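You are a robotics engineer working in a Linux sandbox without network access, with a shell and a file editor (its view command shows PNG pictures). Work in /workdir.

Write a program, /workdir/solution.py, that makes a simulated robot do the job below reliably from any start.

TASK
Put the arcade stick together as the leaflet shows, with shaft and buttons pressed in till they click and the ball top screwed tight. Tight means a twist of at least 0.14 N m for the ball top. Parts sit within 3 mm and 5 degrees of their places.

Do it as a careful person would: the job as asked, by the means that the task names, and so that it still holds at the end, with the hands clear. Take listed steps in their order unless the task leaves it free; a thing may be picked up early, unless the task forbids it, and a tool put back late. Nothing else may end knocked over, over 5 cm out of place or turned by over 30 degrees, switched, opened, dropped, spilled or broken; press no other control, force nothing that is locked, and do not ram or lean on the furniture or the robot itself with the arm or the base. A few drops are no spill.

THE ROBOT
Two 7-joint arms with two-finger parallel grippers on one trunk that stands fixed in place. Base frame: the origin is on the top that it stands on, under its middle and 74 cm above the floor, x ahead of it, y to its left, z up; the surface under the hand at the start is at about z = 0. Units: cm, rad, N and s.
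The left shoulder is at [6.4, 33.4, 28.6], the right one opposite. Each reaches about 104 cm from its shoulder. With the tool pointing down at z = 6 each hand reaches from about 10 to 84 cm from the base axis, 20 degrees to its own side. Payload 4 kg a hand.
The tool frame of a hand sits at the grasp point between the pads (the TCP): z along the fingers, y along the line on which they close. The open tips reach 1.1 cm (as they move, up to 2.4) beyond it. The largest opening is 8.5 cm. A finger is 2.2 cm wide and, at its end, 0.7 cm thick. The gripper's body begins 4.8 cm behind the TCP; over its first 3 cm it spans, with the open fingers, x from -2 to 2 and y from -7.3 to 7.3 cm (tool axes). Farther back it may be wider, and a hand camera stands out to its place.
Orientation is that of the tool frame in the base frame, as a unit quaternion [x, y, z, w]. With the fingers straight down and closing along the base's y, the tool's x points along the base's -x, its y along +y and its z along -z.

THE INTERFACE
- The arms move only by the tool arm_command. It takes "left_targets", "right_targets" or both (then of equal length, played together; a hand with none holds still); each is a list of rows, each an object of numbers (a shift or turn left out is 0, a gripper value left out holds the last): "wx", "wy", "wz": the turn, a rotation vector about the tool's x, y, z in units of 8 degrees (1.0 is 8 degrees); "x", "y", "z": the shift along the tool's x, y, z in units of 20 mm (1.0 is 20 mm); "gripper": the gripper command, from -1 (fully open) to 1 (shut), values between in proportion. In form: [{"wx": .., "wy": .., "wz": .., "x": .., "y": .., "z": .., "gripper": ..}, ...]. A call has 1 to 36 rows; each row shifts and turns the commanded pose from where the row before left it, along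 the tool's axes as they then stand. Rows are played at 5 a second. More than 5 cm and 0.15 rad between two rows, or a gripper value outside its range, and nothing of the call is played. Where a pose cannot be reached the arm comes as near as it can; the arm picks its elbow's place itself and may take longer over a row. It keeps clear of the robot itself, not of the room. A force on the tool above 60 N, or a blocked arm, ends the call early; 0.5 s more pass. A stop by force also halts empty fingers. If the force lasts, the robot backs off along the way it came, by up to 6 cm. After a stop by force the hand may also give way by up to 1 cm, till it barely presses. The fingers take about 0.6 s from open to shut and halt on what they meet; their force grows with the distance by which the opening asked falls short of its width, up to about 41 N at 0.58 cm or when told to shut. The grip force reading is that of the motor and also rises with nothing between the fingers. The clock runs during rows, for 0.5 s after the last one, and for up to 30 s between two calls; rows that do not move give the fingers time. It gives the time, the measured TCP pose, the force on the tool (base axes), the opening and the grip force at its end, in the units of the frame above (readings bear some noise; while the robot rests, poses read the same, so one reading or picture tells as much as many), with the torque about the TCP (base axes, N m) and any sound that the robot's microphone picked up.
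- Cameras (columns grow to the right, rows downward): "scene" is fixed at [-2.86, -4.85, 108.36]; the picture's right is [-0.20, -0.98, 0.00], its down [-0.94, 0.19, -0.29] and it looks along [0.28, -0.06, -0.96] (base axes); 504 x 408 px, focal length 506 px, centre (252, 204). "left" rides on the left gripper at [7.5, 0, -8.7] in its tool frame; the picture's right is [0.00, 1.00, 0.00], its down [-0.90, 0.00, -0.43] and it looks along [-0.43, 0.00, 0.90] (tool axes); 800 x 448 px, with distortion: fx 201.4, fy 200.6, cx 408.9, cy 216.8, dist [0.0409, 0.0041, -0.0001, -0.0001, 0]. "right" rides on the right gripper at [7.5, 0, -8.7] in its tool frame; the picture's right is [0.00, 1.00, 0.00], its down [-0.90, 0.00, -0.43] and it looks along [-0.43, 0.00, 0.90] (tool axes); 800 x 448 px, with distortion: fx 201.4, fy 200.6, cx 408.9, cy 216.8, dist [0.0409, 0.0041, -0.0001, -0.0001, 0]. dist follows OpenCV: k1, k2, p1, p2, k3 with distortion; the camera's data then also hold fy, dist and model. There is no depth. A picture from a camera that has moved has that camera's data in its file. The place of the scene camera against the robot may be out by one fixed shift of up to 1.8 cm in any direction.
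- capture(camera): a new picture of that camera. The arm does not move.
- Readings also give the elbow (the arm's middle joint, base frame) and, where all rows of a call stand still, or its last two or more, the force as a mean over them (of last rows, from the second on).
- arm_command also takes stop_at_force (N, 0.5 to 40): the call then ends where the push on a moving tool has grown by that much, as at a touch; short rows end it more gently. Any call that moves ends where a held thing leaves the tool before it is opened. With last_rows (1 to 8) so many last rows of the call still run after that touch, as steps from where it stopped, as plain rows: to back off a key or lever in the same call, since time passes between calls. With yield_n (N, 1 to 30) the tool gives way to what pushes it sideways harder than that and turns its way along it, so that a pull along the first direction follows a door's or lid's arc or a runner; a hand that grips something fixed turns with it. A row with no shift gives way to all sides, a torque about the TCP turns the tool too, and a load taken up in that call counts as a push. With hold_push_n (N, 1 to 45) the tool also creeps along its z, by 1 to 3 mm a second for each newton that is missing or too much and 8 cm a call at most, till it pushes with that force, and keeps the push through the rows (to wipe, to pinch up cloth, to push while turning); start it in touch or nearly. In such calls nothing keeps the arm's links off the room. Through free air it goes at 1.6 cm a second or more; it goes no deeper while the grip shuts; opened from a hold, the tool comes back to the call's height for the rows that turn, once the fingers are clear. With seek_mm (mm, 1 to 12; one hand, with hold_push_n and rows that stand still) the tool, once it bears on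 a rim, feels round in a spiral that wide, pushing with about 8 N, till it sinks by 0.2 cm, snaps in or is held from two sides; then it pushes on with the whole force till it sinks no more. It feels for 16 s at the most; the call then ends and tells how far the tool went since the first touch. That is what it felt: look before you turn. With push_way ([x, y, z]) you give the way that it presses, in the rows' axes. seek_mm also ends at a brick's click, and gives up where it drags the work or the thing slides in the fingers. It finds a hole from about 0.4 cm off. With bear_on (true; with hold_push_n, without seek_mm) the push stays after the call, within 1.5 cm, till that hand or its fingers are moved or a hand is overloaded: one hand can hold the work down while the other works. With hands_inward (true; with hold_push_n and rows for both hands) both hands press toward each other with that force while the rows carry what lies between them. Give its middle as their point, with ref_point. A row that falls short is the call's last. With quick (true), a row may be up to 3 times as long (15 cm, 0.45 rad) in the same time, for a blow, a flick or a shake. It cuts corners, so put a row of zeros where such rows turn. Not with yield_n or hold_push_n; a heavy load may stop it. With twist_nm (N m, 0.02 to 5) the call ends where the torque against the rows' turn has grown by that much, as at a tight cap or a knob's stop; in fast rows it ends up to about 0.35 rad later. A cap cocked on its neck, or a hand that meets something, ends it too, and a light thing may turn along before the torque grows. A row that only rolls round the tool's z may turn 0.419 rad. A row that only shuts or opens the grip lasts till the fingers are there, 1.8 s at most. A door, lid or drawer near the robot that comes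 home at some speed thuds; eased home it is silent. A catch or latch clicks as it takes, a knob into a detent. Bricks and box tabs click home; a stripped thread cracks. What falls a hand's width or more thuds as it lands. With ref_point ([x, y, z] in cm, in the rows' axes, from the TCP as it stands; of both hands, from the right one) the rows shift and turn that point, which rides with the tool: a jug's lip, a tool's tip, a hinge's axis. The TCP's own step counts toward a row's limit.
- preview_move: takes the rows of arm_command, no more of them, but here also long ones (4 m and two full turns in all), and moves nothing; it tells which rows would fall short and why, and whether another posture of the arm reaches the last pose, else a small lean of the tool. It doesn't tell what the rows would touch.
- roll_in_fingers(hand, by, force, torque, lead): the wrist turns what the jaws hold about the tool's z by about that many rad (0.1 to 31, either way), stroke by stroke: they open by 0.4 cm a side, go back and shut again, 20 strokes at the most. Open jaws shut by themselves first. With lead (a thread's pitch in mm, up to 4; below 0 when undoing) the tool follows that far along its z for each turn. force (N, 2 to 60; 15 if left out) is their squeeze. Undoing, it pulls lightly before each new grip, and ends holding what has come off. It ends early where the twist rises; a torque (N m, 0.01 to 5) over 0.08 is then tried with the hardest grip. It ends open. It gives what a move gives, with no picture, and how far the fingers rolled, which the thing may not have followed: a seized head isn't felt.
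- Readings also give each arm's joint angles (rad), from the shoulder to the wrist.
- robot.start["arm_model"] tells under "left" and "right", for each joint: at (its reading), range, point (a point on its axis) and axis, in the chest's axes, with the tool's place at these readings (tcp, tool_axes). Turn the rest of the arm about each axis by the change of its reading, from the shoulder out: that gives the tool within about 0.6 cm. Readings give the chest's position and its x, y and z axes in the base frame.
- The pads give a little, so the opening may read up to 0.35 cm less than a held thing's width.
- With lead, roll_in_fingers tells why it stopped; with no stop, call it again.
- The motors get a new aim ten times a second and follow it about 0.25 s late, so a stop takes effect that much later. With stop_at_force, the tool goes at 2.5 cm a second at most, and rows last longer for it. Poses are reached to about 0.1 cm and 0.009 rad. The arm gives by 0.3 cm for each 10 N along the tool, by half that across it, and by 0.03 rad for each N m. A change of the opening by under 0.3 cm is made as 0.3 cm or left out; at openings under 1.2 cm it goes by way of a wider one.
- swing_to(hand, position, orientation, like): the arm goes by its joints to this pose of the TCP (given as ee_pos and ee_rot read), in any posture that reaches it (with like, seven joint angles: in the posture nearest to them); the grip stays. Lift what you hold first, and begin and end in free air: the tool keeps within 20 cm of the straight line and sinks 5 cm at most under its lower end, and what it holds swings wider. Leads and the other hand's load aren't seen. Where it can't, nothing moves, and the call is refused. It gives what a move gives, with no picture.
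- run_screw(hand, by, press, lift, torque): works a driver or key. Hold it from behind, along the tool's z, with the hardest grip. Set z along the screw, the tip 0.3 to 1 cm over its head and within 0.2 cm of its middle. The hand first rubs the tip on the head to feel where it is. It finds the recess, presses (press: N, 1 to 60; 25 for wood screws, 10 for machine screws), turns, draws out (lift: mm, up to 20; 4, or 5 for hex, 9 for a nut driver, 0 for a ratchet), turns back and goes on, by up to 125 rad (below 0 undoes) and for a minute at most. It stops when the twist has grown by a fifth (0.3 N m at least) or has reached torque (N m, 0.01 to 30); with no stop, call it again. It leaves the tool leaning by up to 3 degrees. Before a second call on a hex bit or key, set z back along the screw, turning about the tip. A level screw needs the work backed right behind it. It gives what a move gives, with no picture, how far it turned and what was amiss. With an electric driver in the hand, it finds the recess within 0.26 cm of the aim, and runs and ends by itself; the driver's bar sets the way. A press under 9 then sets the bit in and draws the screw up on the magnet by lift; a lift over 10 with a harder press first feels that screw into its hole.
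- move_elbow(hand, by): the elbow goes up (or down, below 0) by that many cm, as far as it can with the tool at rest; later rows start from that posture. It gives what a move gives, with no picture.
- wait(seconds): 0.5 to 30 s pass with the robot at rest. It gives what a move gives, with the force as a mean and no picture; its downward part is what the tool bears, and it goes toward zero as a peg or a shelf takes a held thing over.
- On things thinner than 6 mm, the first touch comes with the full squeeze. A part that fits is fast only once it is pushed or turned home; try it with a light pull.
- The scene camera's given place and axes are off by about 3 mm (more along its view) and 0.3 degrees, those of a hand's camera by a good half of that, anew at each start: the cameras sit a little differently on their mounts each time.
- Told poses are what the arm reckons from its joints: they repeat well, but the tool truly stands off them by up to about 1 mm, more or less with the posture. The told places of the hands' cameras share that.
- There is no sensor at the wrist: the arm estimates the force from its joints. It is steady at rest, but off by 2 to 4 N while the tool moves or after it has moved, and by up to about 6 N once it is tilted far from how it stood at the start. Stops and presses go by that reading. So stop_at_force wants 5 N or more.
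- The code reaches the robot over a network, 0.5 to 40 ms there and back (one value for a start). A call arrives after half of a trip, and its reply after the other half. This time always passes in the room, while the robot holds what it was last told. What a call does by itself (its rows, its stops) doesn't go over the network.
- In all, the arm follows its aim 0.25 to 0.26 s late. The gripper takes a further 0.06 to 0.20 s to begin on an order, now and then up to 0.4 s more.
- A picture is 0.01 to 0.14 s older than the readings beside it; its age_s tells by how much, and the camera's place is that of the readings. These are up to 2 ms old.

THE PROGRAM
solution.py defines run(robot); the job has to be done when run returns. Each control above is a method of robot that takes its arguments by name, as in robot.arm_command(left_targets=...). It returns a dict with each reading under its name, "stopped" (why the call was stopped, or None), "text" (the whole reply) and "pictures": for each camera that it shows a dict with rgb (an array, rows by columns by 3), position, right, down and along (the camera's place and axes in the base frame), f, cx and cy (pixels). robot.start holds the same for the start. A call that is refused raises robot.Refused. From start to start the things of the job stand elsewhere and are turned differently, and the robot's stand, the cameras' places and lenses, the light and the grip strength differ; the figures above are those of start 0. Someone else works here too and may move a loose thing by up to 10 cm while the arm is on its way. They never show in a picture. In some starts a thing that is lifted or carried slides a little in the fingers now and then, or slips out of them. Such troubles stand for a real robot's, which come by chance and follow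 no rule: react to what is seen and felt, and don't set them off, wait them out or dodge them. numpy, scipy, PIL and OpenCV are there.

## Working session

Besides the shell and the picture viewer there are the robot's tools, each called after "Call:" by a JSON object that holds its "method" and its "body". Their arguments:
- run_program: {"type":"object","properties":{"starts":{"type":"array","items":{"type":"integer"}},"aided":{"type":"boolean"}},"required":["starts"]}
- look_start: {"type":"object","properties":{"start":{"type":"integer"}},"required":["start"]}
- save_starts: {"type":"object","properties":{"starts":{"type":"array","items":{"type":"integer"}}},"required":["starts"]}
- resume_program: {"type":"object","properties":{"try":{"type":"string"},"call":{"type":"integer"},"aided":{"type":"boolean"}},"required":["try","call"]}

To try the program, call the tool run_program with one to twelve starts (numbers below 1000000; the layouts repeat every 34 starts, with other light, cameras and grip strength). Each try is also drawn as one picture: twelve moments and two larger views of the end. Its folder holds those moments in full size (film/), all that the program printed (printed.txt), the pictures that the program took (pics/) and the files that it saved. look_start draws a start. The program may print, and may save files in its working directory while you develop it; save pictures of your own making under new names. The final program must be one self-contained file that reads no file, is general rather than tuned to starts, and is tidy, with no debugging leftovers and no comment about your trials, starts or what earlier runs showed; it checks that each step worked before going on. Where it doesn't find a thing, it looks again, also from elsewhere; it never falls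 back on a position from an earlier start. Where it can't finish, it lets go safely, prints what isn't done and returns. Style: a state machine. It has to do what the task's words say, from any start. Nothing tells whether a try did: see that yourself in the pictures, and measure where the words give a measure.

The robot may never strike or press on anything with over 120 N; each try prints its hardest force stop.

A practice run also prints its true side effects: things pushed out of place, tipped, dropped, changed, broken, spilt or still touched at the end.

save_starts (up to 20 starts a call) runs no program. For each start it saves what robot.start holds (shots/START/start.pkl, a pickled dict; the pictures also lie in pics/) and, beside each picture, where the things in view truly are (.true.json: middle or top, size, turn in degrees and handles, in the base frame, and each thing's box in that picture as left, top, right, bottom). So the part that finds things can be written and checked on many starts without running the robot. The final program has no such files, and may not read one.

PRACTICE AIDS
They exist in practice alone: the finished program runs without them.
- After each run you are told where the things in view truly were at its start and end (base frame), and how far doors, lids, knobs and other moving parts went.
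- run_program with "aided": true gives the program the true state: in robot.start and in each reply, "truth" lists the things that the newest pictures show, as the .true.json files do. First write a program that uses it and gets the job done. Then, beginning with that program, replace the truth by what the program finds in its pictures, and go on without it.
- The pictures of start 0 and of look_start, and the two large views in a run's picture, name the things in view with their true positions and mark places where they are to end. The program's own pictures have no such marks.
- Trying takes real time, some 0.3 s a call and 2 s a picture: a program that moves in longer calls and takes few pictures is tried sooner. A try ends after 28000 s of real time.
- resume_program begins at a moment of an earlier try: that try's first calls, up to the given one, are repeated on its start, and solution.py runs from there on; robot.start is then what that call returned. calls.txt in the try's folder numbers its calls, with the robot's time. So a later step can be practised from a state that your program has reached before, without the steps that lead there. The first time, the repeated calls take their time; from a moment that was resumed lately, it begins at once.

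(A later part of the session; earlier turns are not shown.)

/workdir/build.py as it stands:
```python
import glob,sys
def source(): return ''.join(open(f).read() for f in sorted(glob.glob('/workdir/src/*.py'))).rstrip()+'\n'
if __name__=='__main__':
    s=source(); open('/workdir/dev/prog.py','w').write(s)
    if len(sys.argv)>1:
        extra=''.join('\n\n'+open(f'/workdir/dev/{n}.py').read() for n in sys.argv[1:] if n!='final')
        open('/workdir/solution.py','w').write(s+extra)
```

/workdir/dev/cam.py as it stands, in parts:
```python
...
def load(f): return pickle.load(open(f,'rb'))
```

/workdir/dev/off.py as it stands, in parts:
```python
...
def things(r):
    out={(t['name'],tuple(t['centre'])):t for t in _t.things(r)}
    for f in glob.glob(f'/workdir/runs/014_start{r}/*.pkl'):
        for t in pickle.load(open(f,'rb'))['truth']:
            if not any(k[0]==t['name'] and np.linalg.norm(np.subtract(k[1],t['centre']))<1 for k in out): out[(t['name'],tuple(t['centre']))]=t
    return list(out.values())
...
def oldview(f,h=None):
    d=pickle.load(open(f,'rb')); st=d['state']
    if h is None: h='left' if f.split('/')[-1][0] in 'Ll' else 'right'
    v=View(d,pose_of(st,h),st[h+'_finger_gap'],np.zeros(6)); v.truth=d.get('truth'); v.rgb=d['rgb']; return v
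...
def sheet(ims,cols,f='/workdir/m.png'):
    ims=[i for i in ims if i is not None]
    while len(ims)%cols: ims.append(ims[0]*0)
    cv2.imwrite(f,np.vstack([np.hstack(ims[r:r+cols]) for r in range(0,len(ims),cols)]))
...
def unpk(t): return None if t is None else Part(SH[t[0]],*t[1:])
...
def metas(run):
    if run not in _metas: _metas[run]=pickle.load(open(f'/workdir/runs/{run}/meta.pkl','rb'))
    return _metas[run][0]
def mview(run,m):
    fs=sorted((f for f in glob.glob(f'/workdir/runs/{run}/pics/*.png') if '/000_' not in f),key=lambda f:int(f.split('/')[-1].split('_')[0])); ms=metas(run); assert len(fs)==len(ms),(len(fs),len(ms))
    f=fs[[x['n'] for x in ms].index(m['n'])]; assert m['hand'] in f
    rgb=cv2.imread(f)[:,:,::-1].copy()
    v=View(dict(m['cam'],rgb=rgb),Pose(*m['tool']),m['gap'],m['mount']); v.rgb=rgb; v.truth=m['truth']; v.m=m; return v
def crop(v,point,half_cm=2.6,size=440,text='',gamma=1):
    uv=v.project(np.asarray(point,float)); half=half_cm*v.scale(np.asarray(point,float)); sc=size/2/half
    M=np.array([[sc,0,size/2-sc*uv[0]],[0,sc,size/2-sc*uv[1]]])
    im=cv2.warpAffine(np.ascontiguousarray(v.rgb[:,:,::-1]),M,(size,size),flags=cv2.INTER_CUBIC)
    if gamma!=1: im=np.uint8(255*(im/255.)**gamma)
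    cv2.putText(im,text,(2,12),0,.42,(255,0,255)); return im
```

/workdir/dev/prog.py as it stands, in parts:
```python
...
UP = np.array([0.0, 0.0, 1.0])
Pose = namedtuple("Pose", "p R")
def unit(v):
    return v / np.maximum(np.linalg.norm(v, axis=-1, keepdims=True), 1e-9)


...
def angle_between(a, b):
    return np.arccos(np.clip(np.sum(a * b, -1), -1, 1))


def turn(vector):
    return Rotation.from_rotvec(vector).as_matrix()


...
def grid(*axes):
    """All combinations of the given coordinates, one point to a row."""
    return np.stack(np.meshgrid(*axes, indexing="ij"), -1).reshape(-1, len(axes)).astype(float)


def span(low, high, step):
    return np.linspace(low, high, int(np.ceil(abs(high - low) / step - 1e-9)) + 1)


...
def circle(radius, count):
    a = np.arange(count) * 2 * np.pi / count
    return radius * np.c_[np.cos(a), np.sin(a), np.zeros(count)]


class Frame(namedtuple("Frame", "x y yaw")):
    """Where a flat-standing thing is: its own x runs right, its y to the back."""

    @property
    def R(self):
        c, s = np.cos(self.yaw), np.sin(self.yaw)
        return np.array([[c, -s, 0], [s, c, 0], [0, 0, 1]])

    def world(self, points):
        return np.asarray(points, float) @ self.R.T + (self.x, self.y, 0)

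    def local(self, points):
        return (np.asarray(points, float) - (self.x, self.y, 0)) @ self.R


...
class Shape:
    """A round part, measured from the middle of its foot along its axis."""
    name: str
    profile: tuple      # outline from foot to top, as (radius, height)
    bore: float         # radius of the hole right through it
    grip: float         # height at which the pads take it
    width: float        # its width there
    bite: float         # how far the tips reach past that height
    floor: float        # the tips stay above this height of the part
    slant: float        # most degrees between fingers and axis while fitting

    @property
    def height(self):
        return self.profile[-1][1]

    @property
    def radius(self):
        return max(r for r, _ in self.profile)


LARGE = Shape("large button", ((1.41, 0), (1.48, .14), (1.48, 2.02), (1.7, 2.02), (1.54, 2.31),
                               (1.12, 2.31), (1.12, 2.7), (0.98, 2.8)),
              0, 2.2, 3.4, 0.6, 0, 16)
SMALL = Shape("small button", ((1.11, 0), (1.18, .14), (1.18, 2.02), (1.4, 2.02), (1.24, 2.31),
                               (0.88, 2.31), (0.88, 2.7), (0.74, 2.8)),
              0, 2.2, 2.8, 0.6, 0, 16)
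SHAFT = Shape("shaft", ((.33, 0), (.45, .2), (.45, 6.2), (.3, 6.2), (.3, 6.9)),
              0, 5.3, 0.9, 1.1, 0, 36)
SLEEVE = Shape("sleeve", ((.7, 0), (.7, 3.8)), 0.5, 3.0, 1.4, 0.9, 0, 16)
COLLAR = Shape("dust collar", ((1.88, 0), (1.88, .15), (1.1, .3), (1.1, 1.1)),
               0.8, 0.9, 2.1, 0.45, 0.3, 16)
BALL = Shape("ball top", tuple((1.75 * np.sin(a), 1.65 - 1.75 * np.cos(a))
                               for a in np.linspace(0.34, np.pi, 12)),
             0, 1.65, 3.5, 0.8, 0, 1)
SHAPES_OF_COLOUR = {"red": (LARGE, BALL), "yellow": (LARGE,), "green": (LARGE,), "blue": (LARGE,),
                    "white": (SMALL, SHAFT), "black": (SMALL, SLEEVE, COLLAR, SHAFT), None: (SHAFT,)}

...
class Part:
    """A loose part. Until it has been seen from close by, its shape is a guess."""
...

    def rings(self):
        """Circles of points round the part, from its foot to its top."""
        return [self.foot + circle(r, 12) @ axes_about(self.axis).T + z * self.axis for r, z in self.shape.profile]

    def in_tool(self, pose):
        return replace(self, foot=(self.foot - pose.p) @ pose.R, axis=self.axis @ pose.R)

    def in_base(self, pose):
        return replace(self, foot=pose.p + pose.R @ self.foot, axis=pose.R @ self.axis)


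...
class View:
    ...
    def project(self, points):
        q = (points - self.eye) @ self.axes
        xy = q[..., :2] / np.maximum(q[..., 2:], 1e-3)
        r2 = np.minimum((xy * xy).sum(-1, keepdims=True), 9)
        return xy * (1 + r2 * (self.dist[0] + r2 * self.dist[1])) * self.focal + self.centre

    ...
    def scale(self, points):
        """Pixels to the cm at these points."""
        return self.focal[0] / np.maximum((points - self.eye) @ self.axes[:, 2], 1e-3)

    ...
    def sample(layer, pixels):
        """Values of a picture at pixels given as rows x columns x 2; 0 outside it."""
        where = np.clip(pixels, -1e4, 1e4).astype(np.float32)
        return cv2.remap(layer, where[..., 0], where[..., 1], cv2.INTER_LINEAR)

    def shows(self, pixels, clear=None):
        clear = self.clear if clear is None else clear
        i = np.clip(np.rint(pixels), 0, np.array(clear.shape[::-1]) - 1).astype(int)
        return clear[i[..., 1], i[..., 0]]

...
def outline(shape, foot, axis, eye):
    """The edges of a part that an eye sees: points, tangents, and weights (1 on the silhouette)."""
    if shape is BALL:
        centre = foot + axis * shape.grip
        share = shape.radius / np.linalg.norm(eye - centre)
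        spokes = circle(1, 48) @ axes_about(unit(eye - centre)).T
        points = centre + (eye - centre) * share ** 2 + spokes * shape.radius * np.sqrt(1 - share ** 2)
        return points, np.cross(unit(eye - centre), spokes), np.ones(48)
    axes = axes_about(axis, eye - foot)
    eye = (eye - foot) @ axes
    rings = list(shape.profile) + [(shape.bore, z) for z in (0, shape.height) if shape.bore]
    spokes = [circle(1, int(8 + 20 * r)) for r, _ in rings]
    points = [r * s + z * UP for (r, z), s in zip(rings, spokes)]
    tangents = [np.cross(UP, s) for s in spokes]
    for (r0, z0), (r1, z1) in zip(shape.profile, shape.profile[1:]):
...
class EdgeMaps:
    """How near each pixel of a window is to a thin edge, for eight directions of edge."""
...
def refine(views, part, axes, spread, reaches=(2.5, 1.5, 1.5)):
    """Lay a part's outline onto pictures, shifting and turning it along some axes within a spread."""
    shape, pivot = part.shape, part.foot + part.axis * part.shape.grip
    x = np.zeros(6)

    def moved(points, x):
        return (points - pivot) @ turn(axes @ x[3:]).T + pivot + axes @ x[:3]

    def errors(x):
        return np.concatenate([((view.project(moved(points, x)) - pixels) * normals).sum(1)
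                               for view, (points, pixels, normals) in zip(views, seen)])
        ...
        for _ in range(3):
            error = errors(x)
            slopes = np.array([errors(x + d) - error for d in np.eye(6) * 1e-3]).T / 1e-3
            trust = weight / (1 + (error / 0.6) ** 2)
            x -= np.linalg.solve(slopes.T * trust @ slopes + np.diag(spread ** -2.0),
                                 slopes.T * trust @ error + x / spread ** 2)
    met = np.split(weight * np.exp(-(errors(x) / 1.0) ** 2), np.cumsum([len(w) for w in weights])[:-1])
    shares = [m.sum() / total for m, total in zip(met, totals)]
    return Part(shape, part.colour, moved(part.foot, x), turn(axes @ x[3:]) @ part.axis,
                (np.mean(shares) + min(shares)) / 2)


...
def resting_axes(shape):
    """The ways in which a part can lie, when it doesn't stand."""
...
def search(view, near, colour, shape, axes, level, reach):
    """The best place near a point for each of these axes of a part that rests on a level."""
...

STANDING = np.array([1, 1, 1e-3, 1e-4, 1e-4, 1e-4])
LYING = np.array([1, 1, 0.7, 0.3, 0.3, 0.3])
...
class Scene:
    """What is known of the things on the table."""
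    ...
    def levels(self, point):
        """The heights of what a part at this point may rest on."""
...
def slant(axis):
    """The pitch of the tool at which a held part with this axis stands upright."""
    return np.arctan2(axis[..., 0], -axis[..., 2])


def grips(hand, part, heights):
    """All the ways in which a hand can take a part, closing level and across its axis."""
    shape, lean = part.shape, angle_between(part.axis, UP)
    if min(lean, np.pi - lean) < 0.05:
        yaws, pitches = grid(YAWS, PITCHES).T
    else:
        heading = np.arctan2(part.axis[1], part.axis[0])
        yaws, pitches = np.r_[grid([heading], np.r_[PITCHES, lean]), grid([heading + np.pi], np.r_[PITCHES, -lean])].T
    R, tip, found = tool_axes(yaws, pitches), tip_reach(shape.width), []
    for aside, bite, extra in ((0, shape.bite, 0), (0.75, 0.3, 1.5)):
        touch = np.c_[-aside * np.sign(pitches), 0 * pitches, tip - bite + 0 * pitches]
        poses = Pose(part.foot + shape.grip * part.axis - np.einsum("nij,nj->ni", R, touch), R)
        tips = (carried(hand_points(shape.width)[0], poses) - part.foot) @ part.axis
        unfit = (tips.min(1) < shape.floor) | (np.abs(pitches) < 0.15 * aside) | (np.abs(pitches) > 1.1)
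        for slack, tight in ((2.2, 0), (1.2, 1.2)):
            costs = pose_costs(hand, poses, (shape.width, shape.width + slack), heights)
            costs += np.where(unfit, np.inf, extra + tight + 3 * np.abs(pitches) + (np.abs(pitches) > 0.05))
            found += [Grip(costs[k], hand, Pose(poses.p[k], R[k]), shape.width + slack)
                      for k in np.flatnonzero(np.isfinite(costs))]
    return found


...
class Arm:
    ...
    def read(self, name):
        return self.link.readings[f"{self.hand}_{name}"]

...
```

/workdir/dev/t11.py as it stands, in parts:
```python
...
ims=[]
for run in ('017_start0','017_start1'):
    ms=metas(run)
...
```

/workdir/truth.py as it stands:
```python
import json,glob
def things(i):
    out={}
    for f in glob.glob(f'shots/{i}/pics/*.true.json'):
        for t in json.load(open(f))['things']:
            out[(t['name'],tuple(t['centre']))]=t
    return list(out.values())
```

View /workdir/m.png

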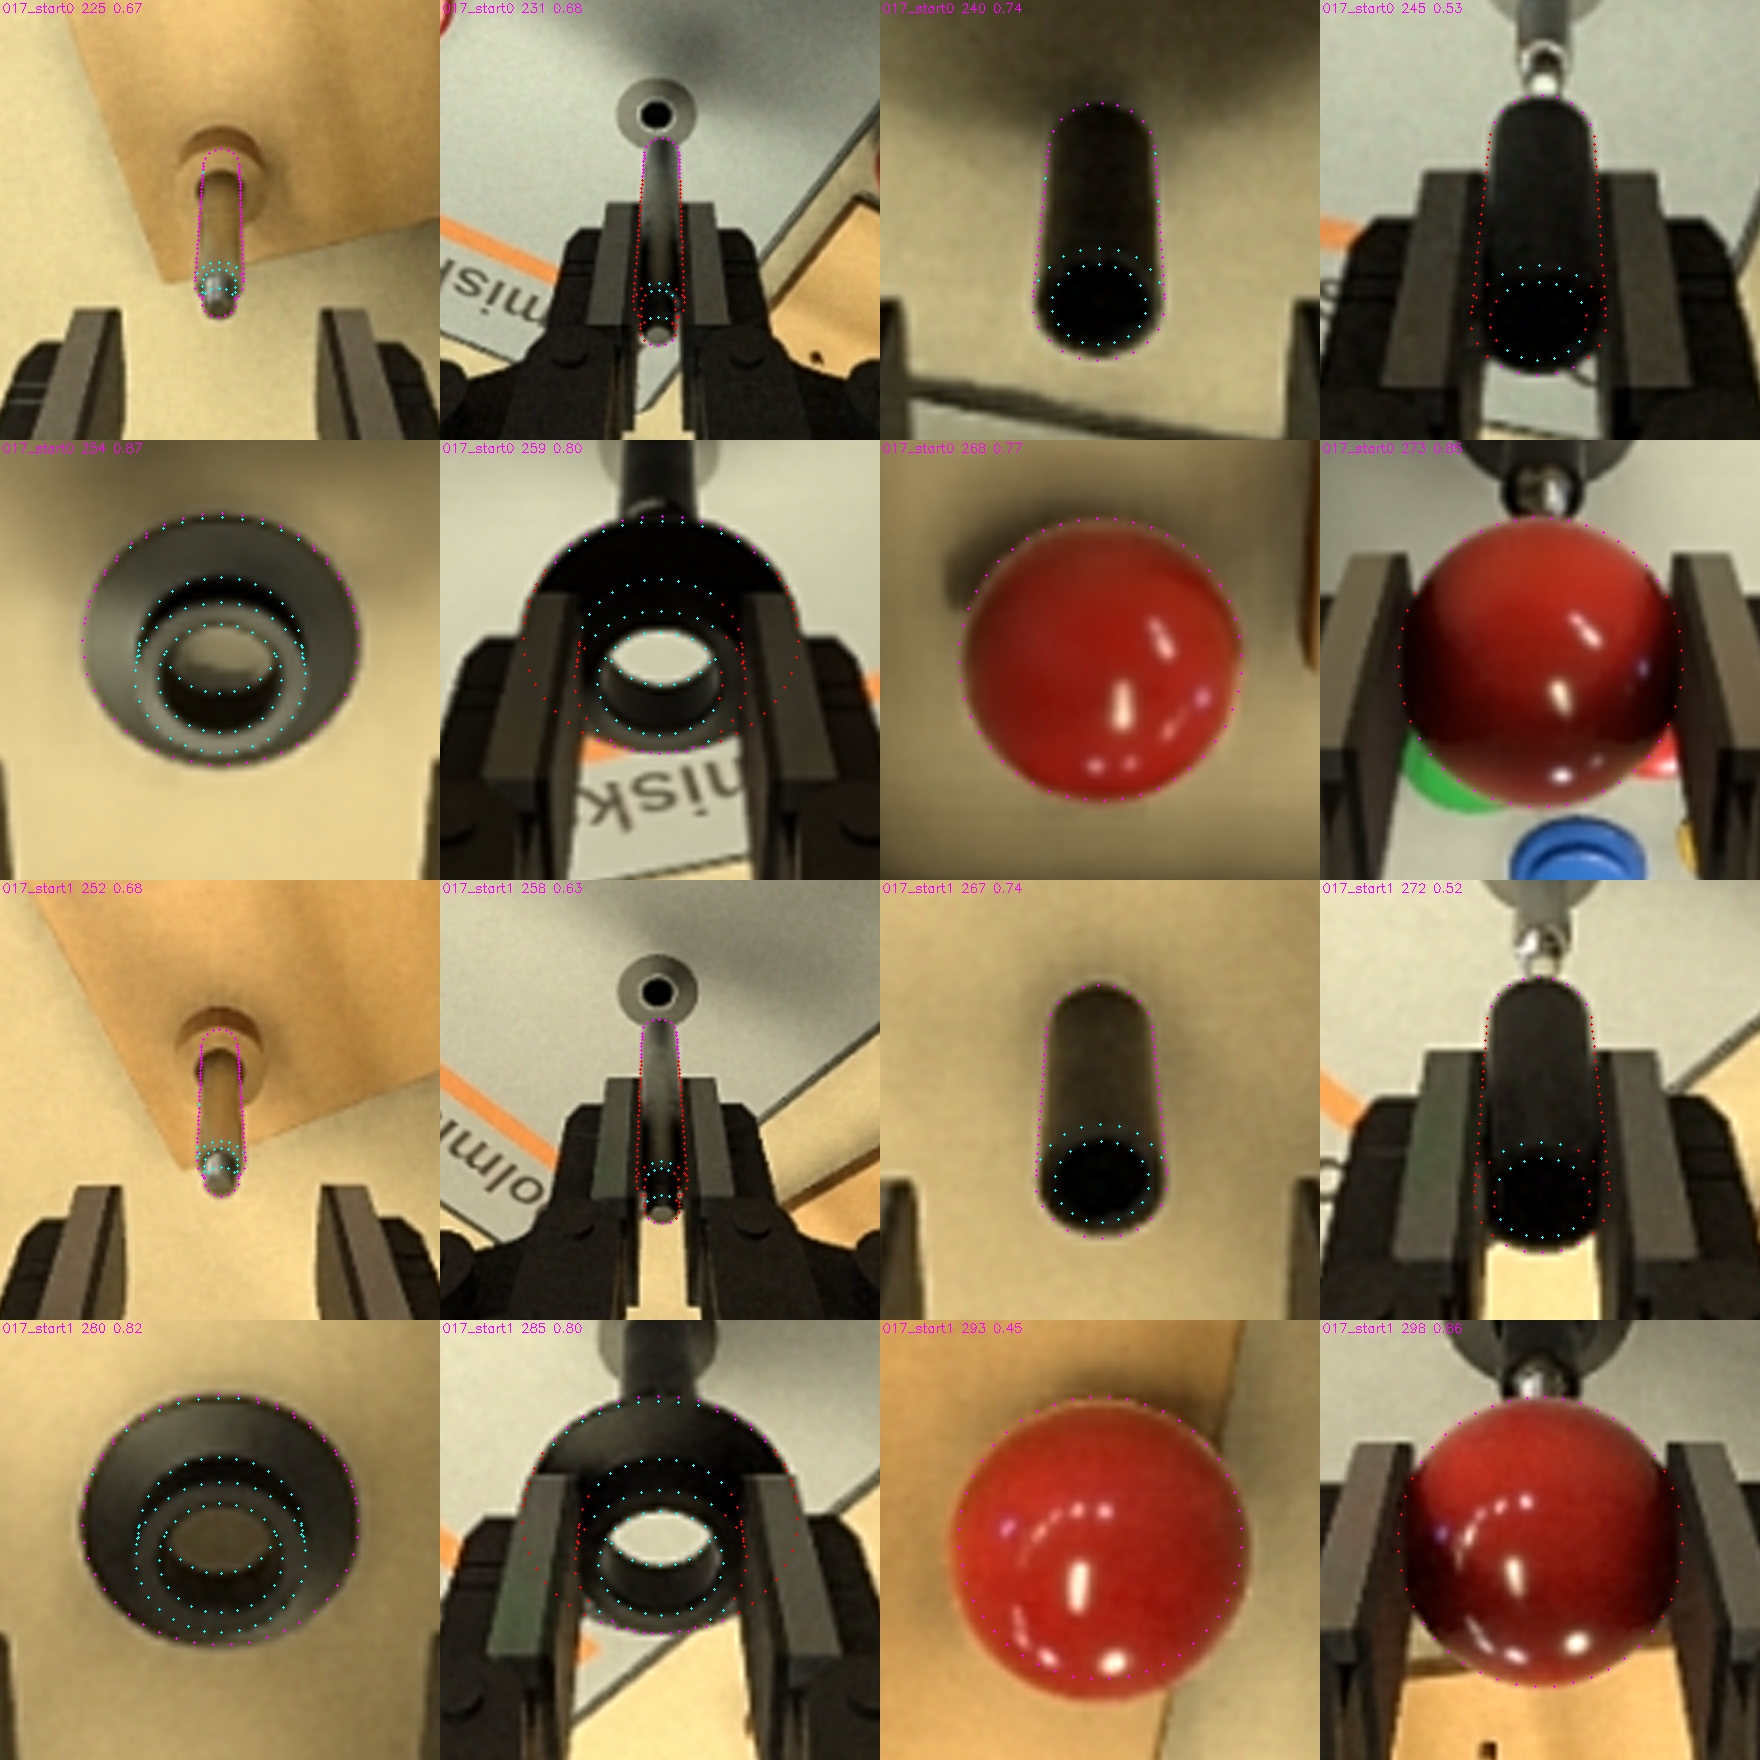

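```bash
cd /workdir/dev && cat > t10.py <<'EOF'
from off import *
import prog
D=[]
for run in ('017_start0','017_start1'):
    ms=metas(run)
    for i,m in enumerate(ms):
        if m['state'] in('AIM','INSPECT') and m['part'][1] in ('red',) :
            v=mview(run,m); p=unpk(m['part'])
            t=min(v.truth,key=lambda t:np.linalg.norm(np.subtract(t['centre'],p.middle))); D.append((m['state'],t['name'][:4],v,t))
o0=prog.outline
for w,rb in ((.15,1.75),(.15,1.72),(.15,1.69),(.3,1.71),(.5,1.71),(1,1.71)):
    def o(shape,foot,axis,eye):
        p,t,ww=o0(shape,foot,axis,eye)
        if shape is BALL: c=foot+axis*shape.grip; p=c+(p-c)*rb/1.75
        return p,t,np.where(ww<1,w,1)
    prog.outline=o; res={}
    for st,nm,v,t in D:
        sc=[]
        for S in (LARGE,BALL):
            f=search(v,np.array(t['centre']),'red',S,[UP],t['foot_top_z'][0],1.0)[0]; sc.append(refine([v],f,np.eye(3),STANDING).score)
        res.setdefault((st,nm),[]).append(sc)
    print(w,rb)
    for k,x in sorted(res.items()): x=np.array(x); print('  ',k,x.mean(0),x[:,0]-x[:,1])
EOF
python t10.py
```

```text
0.15 1.75
   ('AIM', 'ball') [0.53 0.72] [-0.19 -0.12 -0.27]
   ('AIM', 'larg') [0.72 0.6 ] [0.16 0.07 0.13 0.13 0.11]
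   ('INSPECT', 'ball') [0.66 0.66] [-0.08 -0.06  0.06  0.06]
   ('INSPECT', 'larg') [0.61 0.55] [0.01 0.06 0.11 0.03 0.13]
0.15 1.72
   ('AIM', 'ball') [0.53 0.81] [-0.23 -0.17 -0.42]
   ('AIM', 'larg') [0.72 0.58] [0.17 0.17 0.15 0.13 0.05]
   ('INSPECT', 'ball') [0.66 0.8 ] [-0.17 -0.13 -0.14 -0.12]
   ('INSPECT', 'larg') [0.61 0.65] [-0.02 -0.12 -0.1  -0.03  0.09]
0.15 1.69
   ('AIM', 'ball') [0.53 0.92] [-0.31 -0.36 -0.5 ]
   ('AIM', 'larg') [0.72 0.57] [0.2  0.22 0.16 0.11 0.03]
   ('INSPECT', 'ball') [0.66 0.93] [-0.28 -0.27 -0.25 -0.28]
   ('INSPECT', 'larg') [0.61 0.73] [-0.07 -0.25 -0.23 -0.08  0.04]
0.3 1.71
   ('AIM', 'ball') [0.49 0.84] [-0.31 -0.3  -0.43]
   ('AIM', 'larg') [0.67 0.58] [0.13 0.12 0.13 0.08 0.  ]
   ('INSPECT', 'ball') [0.6  0.85] [-0.27 -0.26 -0.25 -0.22]
   ('INSPECT', 'larg') [0.57 0.68] [-0.07 -0.23 -0.21 -0.07  0.02]
0.5 1.71
   ('AIM', 'ball') [0.46 0.84] [-0.35 -0.36 -0.45]
   ('AIM', 'larg') [0.64 0.58] [ 0.1   0.09  0.1   0.03 -0.01]
   ('INSPECT', 'ball') [0.56 0.85] [-0.3  -0.29 -0.29 -0.27]
   ('INSPECT', 'larg') [0.56 0.68] [-0.03 -0.28 -0.25 -0.06 -0.01]
1 1.71
   ('AIM', 'ball') [0.39 0.84] [-0.43 -0.46 -0.46]
   ('AIM', 'larg') [0.59 0.58] [ 0.04  0.04  0.03 -0.02 -0.05]
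   ('INSPECT', 'ball') [0.51 0.85] [-0.33 -0.36 -0.35 -0.33]
   ('INSPECT', 'larg') [0.54 0.68] [-0.03 -0.33 -0.3  -0.06 -0.02]
```

```bash
cd /workdir/dev && ls ../runs/008_start13 ../runs/008_start13/pics | head -60; cat > t12.py <<'EOF'
from off import *
ims=[]
for f in sorted(glob.glob('/workdir/runs/008_start13/*.pkl')+glob.glob('/workdir/runs/014_start13/*.pkl')):
    try: v=oldview(f)
    except Exception as e: print(f,e); continue
    b=[t for t in things(13) if 'ball' in t['name']][0]
    uv=v.project(np.array(b['centre']))
    if v.shows(uv) and v.scale(np.array(b['centre']))>4: ims.append(crop(v,b['centre'],text=f[-20:],size=400)); print(f,v.scale(np.array(b['centre'])))
print(b); sheet(ims,4)
EOF
python t12.py
```

```text
../runs/008_start13:
calls.txt
film
film.png
left0.pkl
left0.png
left1.pkl
left1.png
left2.pkl
left2.png
left3.pkl
left3.png
left4.pkl
left4.png
left5.pkl
left5.png
left6.pkl
left6.png
left7.pkl
left7.png
left8.pkl
left8.png
pics
printed.txt
right0.pkl
right0.png
right1.pkl
right1.png
right2.pkl
right2.png
right3.pkl
right3.png
right4.pkl
right4.png
right5.pkl
right5.png
right6.pkl
right6.png
right7.pkl
right7.png
right8.pkl
right8.png
solution.py

../runs/008_start13/pics:
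000_left.json
000_left.png
000_right.json
000_right.png
000_scene.json
000_scene.png
005_left.json
005_left.png
008_left.json
008_left.png
010_left.json
010_left.png
012_left.json
012_left.png
015_left.json
/workdir/runs/008_start13/left0.pkl 7.635834249772461
/workdir/runs/008_start13/left5.pkl 4.650810389854989
/workdir/runs/008_start13/right0.pkl 7.670819027516112
/workdir/runs/008_start13/right5.pkl 4.640623567086504
/workdir/runs/014_start13/L0.pkl 5.177987403710067
/workdir/runs/014_start13/L2.pkl 4.85519068339533
{'name': 'ball top', 'centre': [27.9, 38.7, 1.6], 'size': [3.5, 3.5, 3.4], 'yaw': -148.0, 'tilt': 138, 'foot_top_z': [-1.3, 4.5]}
```

View /workdir/m.png

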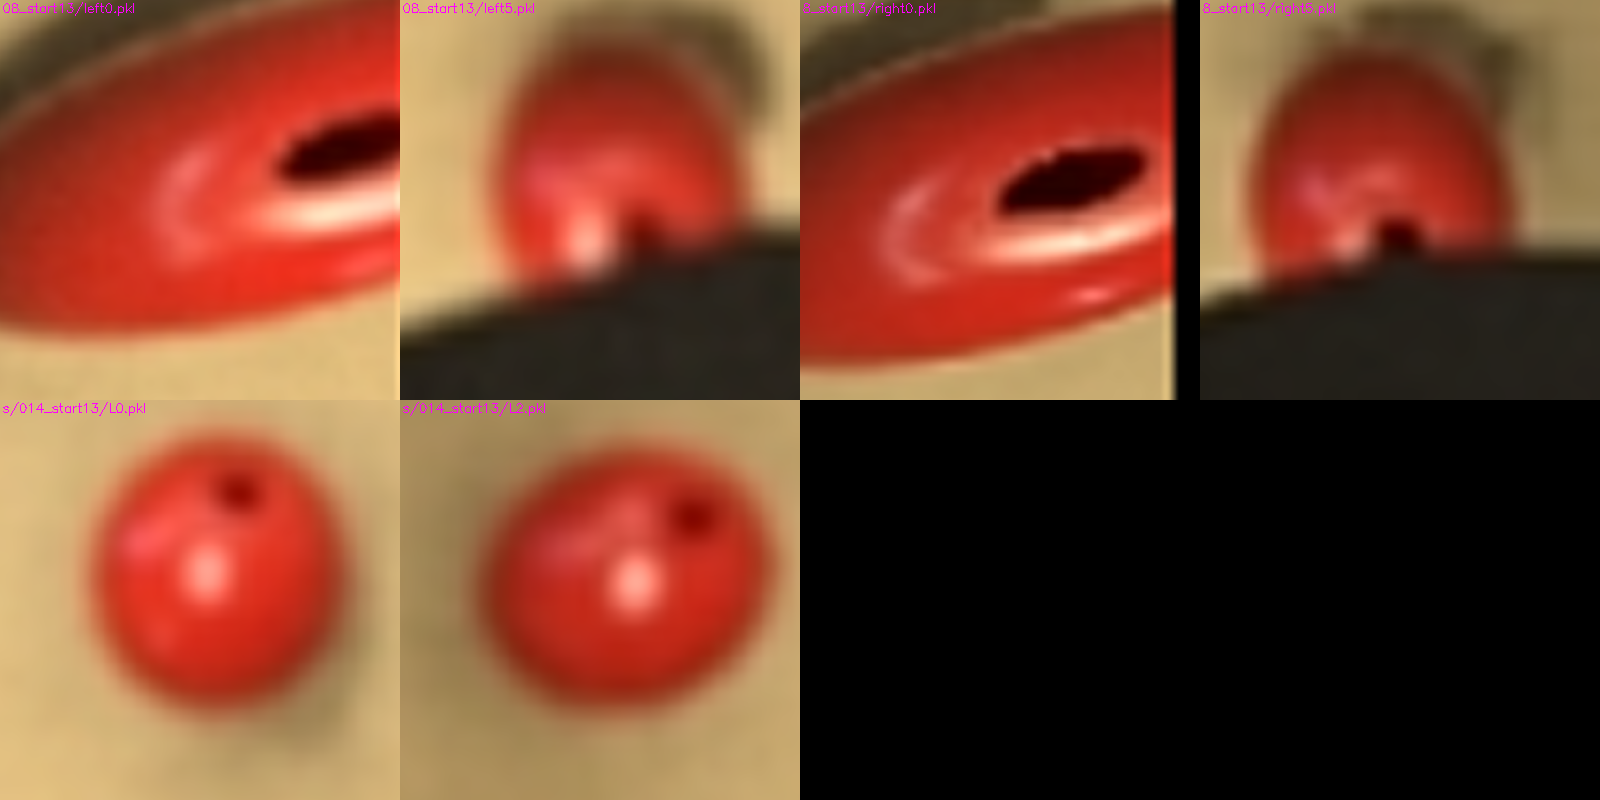

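```bash
cd /workdir && python - <<'EOF'
import re
def sub(f,a,b):
    s=open(f).read(); assert s.count(a)==1,(f,a,s.count(a)); open(f,'w').write(s.replace(a,b))
f='src/20_job.py'
s=open(f).read()
a=s.index('    bore: float'); b=s.index('    @property\n    def height')
s=s[:a]+'''    grip: float         # height at which the pads take it
    width: float        # its width there
    bite: float         # how far the tips reach past that height
    slant: float        # most degrees between fingers and axis while it is put in
    bore: float = 0.0   # radius of the hole right through it
    floor: float = -99  # the tips have to stay above this height of the part

'''+s[b:]
a=s.index('LARGE = Shape'); b=s.index('SHAPES_OF_COLOUR')
s=s[:a]+'''LARGE = Shape("large button", ((1.41, 0), (1.48, .14), (1.48, 2.02), (1.7, 2.02), (1.54, 2.31),
                               (1.12, 2.31), (1.12, 2.7), (0.98, 2.8)),
              grip=2.2, width=3.4, bite=0.6, slant=16)
SMALL = Shape("small button", ((1.11, 0), (1.18, .14), (1.18, 2.02), (1.4, 2.02), (1.24, 2.31),
                               (0.88, 2.31), (0.88, 2.7), (0.74, 2.8)),
              grip=2.2, width=2.8, bite=0.6, slant=16)
SHAFT = Shape("shaft", ((.33, 0), (.45, .2), (.45, 6.2), (.3, 6.2), (.3, 6.9)),
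              grip=5.3, width=0.9, bite=1.1, slant=36)
SLEEVE = Shape("sleeve", ((.68, 0), (.68, 3.8)),
               grip=3.0, width=1.4, bite=0.9, slant=16, bore=0.5)
COLLAR = Shape("dust collar", ((1.88, 0), (1.88, .15), (1.1, .3), (1.1, 1.1)),
               grip=0.9, width=2.1, bite=0.45, slant=16, bore=0.8, floor=0.3)
BALL = Shape("ball top", tuple((1.75 * np.sin(a), 1.65 - 1.75 * np.cos(a)) for a in np.linspace(0.34, np.pi, 12)),
             grip=1.65, width=3.5, bite=0.8, slant=1)
BALL_RIM = 1.69     # its gloss hides the last bit of its radius
'''+s[b:]
s=s.replace('''    def rings(self):''','''    @property
    def pivot(self):
        return self.foot + self.axis * self.shape.grip

    def turned_to(self, axis):
        return replace(self, foot=self.pivot - axis * self.shape.grip, axis=axis)

    def rings(self):''')
open(f,'w').write(s)

f='src/50_parts.py'
sub(f,'share = shape.radius / np.linalg.norm(eye - centre)','share = BALL_RIM / np.linalg.norm(eye - centre)')
sub(f,'spokes * shape.radius * np.sqrt','spokes * BALL_RIM * np.sqrt')
sub(f,'shape, pivot = part.shape, part.foot + part.axis * part.shape.grip','shape, pivot = part.shape, part.pivot')
sub(f,'''    return Part(shape, part.colour, moved(part.foot, x), turn(axes @ x[3:]) @ part.axis,
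                (np.mean(shares) + min(shares)) / 2)''','''    # Other round things easily meet the ball's bare circle, so it counts for less.
    score = (np.mean(shares) + min(shares)) / 2 * (0.85 if shape is BALL else 1)
    return Part(shape, part.colour, moved(part.foot, x), turn(axes @ x[3:]) @ part.axis, score)''')
s=open(f).read()
a=s.index('STANDING = ')
s=s[:a]+'''# How far a fit may shift and turn a part that stands, lies, leans on something, or is held.
STANDING = np.array([1, 1, 1e-3, 1e-4, 1e-4, 1e-4])
LYING = np.array([1, 1, 0.03, 0.005, 0.005, 0.3])
LEANING = np.array([1, 1, 0.7, 0.3, 0.3, 0.3])
HELD = np.array([0.3, 0.15, 0.08, 0.005, 0.02, 1e-4])


def best_of(parts):
    return max(parts, key=lambda part: part.score)


def identify(views, near, colour, levels, reach=1.2, thorough=True):
    """What the thing of this colour near a point is, and how it rests on one of the levels."""
    view, shapes = views[-1], SHAPES_OF_COLOUR[colour]
    best = best_of(refine(views, search(view, near, colour, shape, [UP], level, reach)[0], np.eye(3), STANDING)
                   for shape in shapes if shape is not SHAFT or colour is None for level in levels)
    if best.score > 0.68 or not thorough or colour is None:
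        return best
    finds = [find for shape in shapes for level in levels
             for find in search(view, near, colour, shape, resting_axes(shape), level, reach)]
    finds = sorted(finds, key=lambda find: -find.score)[:5]
    for spread, margin in ((LYING, 0.08), (LEANING, 0.2)):
        fits = [refine(views, find, np.eye(3), spread, (3, 2.5, 1.5, 1.5)) for find in finds]
        fits = [fit for fit in fits if fit.axis[2] < 0.97 and fit.score > best.score + margin]
        best = best_of(fits or [best])
    return best


def find_hole(views, ball):
    """The direction from the ball's centre in which its hole shows as a dark spot, or None."""
    k = np.arange(3000)
    z, around = 1 - k / 1500, k * np.pi * (3 - np.sqrt(5))
    ways = np.c_[np.sqrt(1 - z * z) * np.cos(around), np.sqrt(1 - z * z) * np.sin(around), z]
    side = unit(np.cross(ways, (0.3, 0.5, 0.8)))
    spokes = circle(1, 12)[:, :1] * side[:, None] + circle(1, 12)[:, 1:2] * np.cross(ways, side)[:, None]
    total, count = np.zeros(len(ways)), np.zeros(len(ways))
    for view in views:
        red = np.log(view.image[..., 0] + 10)
        inner, outer = (view.sample(red, view.project(ball.pivot + 1.62 * ways[:, None] + radius * spokes))
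                        for radius in (0.1, 0.55))
        facing = ways @ unit(view.eye - ball.pivot) > 0.5
        total += facing * (np.percentile(outer, 15, axis=1) - inner.mean(1))
        count += facing
    darkness = total / np.maximum(count, 1)
    if darkness.max() < 0.3:
        return None
    return unit(ways[darkness > 0.8 * darkness.max()].mean(0))


def find_load(view, load):
    """How a held part sits in the fingers, given how it sat before; both in the tool frame."""
    tool = view.tool
    best = refine([view], load.in_base(tool), tool.R, HELD, (5, 3, 2, 1.5))
    maps = EdgeMaps(view, best.middle, load.shape.height / 2 + 3)
    shifts = grid(span(-1.2, 1.2, 0.08), [0], span(-0.6, 1.5, 0.15)) @ tool.R.T
    finds = []
    for angle in span(-0.4, 0.4, 0.1) if load.shape is not BALL else [0]:
        part = load.turned_to(turn((0, angle, 0)) @ load.axis).in_base(tool)
        scores = maps.scores(part.shape, part.foot + shifts, part.axis)
        finds.append(replace(part, foot=part.foot + shifts[np.argmax(scores)], score=scores.max()))
    slid = best_of(refine([view], find, tool.R, HELD * (1, 1, 4, 1, 4, 1))
                   for find in sorted(finds, key=lambda find: -find.score)[:3])
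    return (slid if slid.score > best.score + 0.12 else best).in_tool(tool)
'''
open(f,'w').write(s)
sub('src/70_plan.py','Pose(part.foot + shape.grip * part.axis - np.einsum','Pose(part.pivot - np.einsum')
EOF
cd dev && cat > t13.py <<'EOF'
from off import *
import prog
for run in sys.argv[1:]:
    ms=metas(run); views=[]
    for i,m in enumerate(ms):
        t0=time.time()
        if m['state'] in('AIM','INSPECT'):
            v=mview(run,m); p=unpk(m['part']); views=[v] if m['state']=='INSPECT' else views[-1:]+[v]
            sc=Scene(); sc.case=Frame(*m['case']); sc.board=Frame(*m['board'])
            r=identify(views,p.middle,p.colour,[1.] if p.shape is SHAFT else sc.levels(p.middle),1.5 if len(views)==1 else .6)
            t=min(v.truth,key=lambda t:np.linalg.norm(np.subtract(t['centre'],r.middle)))
            h=find_hole(views,r) if r.shape is BALL else ''
            print(run[-2:],m['n'],m['state'][:3],p.colour,r.shape.name,'%.2f'%r.score,'tilt %.0f'%np.degrees(angle_between(r.axis,UP)),'|',t['name'][:12],t['tilt'],r.middle-t['centre'],h,'%.1fs'%(time.time()-t0))
        if m['state']=='ALIGN':
            v=mview(run,m); p=unpk(m['load']); r=find_load(v,p)
            print(run[-2:],m['n'],'ALI',p.shape.name,r.foot-p.foot,'%.1f'%np.degrees(slant(r.axis)-slant(p.axis)),'%.2f'%r.score,'%.1fs'%(time.time()-t0))
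EOF
python t13.py 017_start0 017_start1
```

```text
t0 26 INS white small button 0.64 tilt 0 | small arcade 0 [ 0.1   0.13 -0.  ]  0.4s
t0 28 AIM white small button 0.64 tilt 0 | small arcade 0 [0.07 0.14 0.  ]  0.4s
t0 33 ALI small button [-0.05 -0.04  0.01] 0.0 0.72 0.1s
t0 43 INS black small button 0.73 tilt 0 | small arcade 0 [ 0.14  0.09 -0.  ]  0.1s
t0 45 AIM black small button 0.73 tilt 0 | small arcade 0 [0.14 0.11 0.  ]  0.1s
t0 50 ALI small button [-0.    0.   -0.02] -0.3 0.82 0.1s
t0 61 INS red large button 0.63 tilt 0 | large arcade 0 [ 0.21 -0.04 -0.  ]  0.3s
t0 63 AIM red large button 0.69 tilt 0 | large arcade 0 [0.18 0.04 0.  ]  0.1s
t0 68 ALI large button [-0.06 -0.   -0.04] 0.0 0.79 0.1s
t0 86 INS yellow large button 0.76 tilt 0 | large arcade 0 [-0.12  0.16 -0.  ]  0.0s
t0 88 AIM yellow large button 0.73 tilt 0 | large arcade 0 [-0.14  0.14  0.  ]  0.1s
t0 93 ALI large button [ 0.   -0.06  0.01] 0.3 0.70 0.1s
t0 104 INS green large button 0.71 tilt 0 | large arcade 0 [-0.16  0.09 -0.  ]  0.0s
t0 106 AIM green large button 0.72 tilt 0 | large arcade 0 [-0.16  0.11 -0.  ]  0.1s
t0 111 ALI large button [ 0.11 -0.04 -0.03] -0.2 0.68 0.1s
t0 121 INS blue large button 0.77 tilt 0 | large arcade 0 [-0.09  0.19 -0.  ]  0.0s
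t0 123 AIM blue large button 0.79 tilt 0 | large arcade 0 [-0.1   0.17 -0.  ]  0.0s
t0 128 ALI large button [ 0.01 -0.07  0.05] 0.4 0.79 0.1s
t0 138 INS green large button 0.73 tilt 0 | large arcade 0 [-0.12  0.1  -0.  ]  0.0s
t0 140 AIM green large button 0.72 tilt 0 | large arcade 0 [-0.11  0.1  -0.  ]  0.0s
t0 145 ALI large button [ 0.05 -0.03 -0.03] -0.2 0.80 0.1s
t0 156 INS blue large button 0.69 tilt 0 | large arcade 0 [-0.12  0.07 -0.  ]  0.0s
t0 158 AIM blue large button 0.68 tilt 0 | large arcade 0 [-0.13  0.05 -0.  ]  0.3s
t0 163 ALI large button [ 0.06 -0.01 -0.06] -0.3 0.69 0.1s
t0 174 INS red ball top 0.77 tilt 0 | ball top 0 [-0.02 -0.03 -0.  ] None 0.1s
t0 176 INS red ball top 0.79 tilt 0 | large arcade 0 [-0.11  0.13  0.3 ] None 0.1s
t0 178 AIM red large button 0.68 tilt 0 | large arcade 0 [-0.09  0.13 -0.  ]  0.1s
t0 183 ALI large button [ 0.1  -0.03 -0.03] -0.4 0.77 0.1s
t0 194 INS yellow large button 0.80 tilt 0 | large arcade 0 [-0.06  0.17  0.  ]  0.0s
t0 196 AIM yellow large button 0.80 tilt 0 | large arcade 0 [-0.08  0.16  0.  ]  0.0s
t0 205 INS yellow large button 0.72 tilt 0 | large arcade 0 [-0.05  0.09 -0.  ]  0.0s
t0 207 AIM yellow large button 0.71 tilt 0 | large arcade 0 [-0.06  0.09  0.  ]  0.0s
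t0 212 ALI large button [ 0.05 -0.09 -0.09] -0.5 0.83 0.1s
t0 223 INS None shaft 0.70 tilt 0 | lever shaft 0 [ 0.07  0.02 -0.05]  0.0s
t0 225 AIM None shaft 0.67 tilt 0 | lever shaft 0 [ 0.08 -0.06 -0.05]  0.1s
t0 231 ALI shaft [-0.93 -0.03  1.35] 15.6 0.88 0.1s
t0 238 INS black sleeve 0.79 tilt 0 | shaft sleeve 0 [ 0.12  0.04 -0.  ]  0.1s
t0 240 AIM black sleeve 0.82 tilt 0 | shaft sleeve 0 [ 0.13  0.04 -0.  ]  0.1s
t0 245 ALI sleeve [-0.01 -0.03  0.01] 0.2 0.60 0.1s
t0 252 INS black dust collar 0.93 tilt 0 | dust collar 0 [-0.03  0.03 -0.05]  0.1s
t0 254 AIM black dust collar 0.88 tilt 0 | dust collar 0 [-0.05  0.04 -0.05]  0.1s
t0 259 ALI dust collar [-0.02  0.08 -0.05] 0.6 0.80 0.1s
t0 266 INS red ball top 0.78 tilt 0 | ball top 0 [ 0.02 -0.03 -0.  ] None 0.1s
t0 268 AIM red ball top 0.76 tilt 0 | ball top 0 [ 0.01 -0.01 -0.  ] None 0.1s
t0 273 ALI ball top [-0.02 -0.05 -0.1 ] 0.0 0.71 0.1s
t1 26 INS white small button 0.64 tilt 0 | small arcade 0 [ 0.17  0.09 -0.  ]  0.4s
t1 28 AIM white small button 0.62 tilt 0 | small arcade 0 [0.15 0.13 0.  ]  0.4s
t1 33 ALI small button [ 0.06  0.02 -0.02] -0.3 0.74 0.1s
t1 50 INS black small button 0.70 tilt 0 | small arcade 0 [0.03 0.05 0.  ]  0.1s
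t1 52 AIM black small button 0.71 tilt 0 | small arcade 0 [0.05 0.06 0.  ]  0.1s
t1 57 ALI small button [ 0.11  0.02 -0.01] -0.6 0.78 0.1s
t1 68 INS red ball top 0.78 tilt 0 | large arcade 0 [0.01 0.08 0.3 ] None 0.1s
t1 70 AIM red large button 0.68 tilt 0 | large arcade 0 [-0.02  0.11 -0.  ]  0.3s
t1 75 ALI large button [-0.05  0.04 -0.02] 0.2 0.75 0.1s
t1 86 INS yellow large button 0.72 tilt 0 | large arcade 0 [-0.    0.21 -0.  ]  0.0s
t1 88 AIM yellow large button 0.64 tilt 0 | large arcade 0 [-0.05  0.13 -0.  ]  0.3s
t1 93 ALI large button [-0.11 -0.13  0.05] 0.2 0.84 0.1s
t1 104 INS green large button 0.73 tilt 0 | large arcade 0 [-0.06  0.08 -0.  ]  0.0s
t1 106 AIM green large button 0.08 tilt 0 | large arcade 0 [ 4.56  3.49 -0.  ]  0.3s
t1 108 INS green large button 0.75 tilt 0 | large arcade 0 [ 0.03  0.15 -0.  ]  0.0s
t1 110 AIM green large button 0.68 tilt 0 | large arcade 0 [ 0.02  0.17 -0.  ]  0.3s
t1 119 INS green large button 0.71 tilt 0 | large arcade 0 [ 0.06  0.12 -0.  ]  0.0s
t1 121 AIM green large button 0.69 tilt 0 | large arcade 0 [0.03 0.14 0.  ]  0.1s
t1 126 ALI large button [ 0.11 -0.12  0.  ] -0.5 0.76 0.1s
t1 136 INS blue large button 0.86 tilt 162 | large arcade 0 [-0.05  0.07  0.44]  0.2s
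t1 138 AIM blue large button 0.66 tilt 0 | large arcade 0 [-0.06  0.11 -0.  ]  0.3s
t1 143 ALI large button [ 0.13 -0.1  -0.01] -0.5 0.76 0.1s
t1 153 INS green large button 0.70 tilt 0 | large arcade 0 [ 0.05  0.1  -0.  ]  0.0s
t1 155 AIM green large button 0.70 tilt 0 | large arcade 0 [ 0.06  0.08 -0.  ]  0.0s
t1 160 ALI large button [ 0.1  -0.09  0.02] -0.4 0.76 0.1s
t1 170 INS blue large button 0.87 tilt 162 | large arcade 0 [-0.04  0.14  0.44]  0.2s
t1 172 AIM blue large button 0.65 tilt 0 | large arcade 0 [-0.05  0.15 -0.  ]  0.3s
t1 177 ALI large button [ 0.06 -0.12 -0.04] -0.5 0.82 0.1s
t1 189 INS red large button 0.66 tilt 83 | large arcade 0 [-0.24  0.37  0.22]  0.2s
t1 191 AIM red large button 0.61 tilt 0 | large arcade 0 [0.25 0.12 0.  ]  0.3s
t1 193 INS red ball top 0.81 tilt 0 | ball top 0 [ 0.1   0.01 -0.  ] None 0.1s
t1 195 AIM red ball top 0.76 tilt 0 | ball top 0 [ 0.1   0.06 -0.  ] None 0.1s
t1 213 INS red large button 0.64 tilt 0 | large arcade 0 [ 0.39  0.14 -0.  ]  0.2s
t1 215 AIM red large button 0.63 tilt 0 | large arcade 0 [0.34 0.1  0.  ]  0.3s
t1 220 ALI large button [ 0.11  0.04 -0.02] -0.0 0.79 0.1s
t1 232 INS yellow large button 0.67 tilt 0 | large arcade 0 [ 0.04  0.02 -0.  ]  0.2s
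t1 234 AIM yellow large button 0.69 tilt 0 | large arcade 0 [0.01 0.02 0.  ]  0.0s
t1 239 ALI large button [-0.02  0.01 -0.04] -0.2 0.75 0.1s
t1 250 INS None shaft 0.71 tilt 0 | lever shaft 0 [ 0.   -0.   -0.05]  0.0s
t1 252 AIM None shaft 0.67 tilt 0 | lever shaft 0 [-0.07 -0.08 -0.05]  0.1s
t1 258 ALI shaft [-0.9  -0.02  1.29] 14.9 0.90 0.1s
t1 265 INS black sleeve 0.84 tilt 0 | shaft sleeve 0 [ 0.01  0.13 -0.  ]  0.1s
t1 267 AIM black sleeve 0.83 tilt 0 | shaft sleeve 0 [ 0.03  0.15 -0.  ]  0.1s
t1 272 ALI sleeve [-0.63  0.02  1.33] -10.0 0.66 0.1s
t1 278 INS black dust collar 0.91 tilt 0 | dust collar 0 [ 0.    0.09 -0.05]  0.1s
t1 280 AIM black dust collar 0.84 tilt 0 | dust collar 0 [-0.01  0.11 -0.05]  0.1s
t1 285 ALI dust collar [-0.01 -0.01 -0.05] 0.5 0.80 0.1s
t1 291 INS red ball top 0.77 tilt 0 | ball top 0 [ 0.13  0.02 -0.  ] None 0.1s
t1 293 AIM red ball top 0.75 tilt 0 | ball top 0 [ 0.11  0.04 -0.  ] None 0.1s
t1 298 ALI ball top [ 0.05  0.   -0.1 ] 0.0 0.67 0.1s
```

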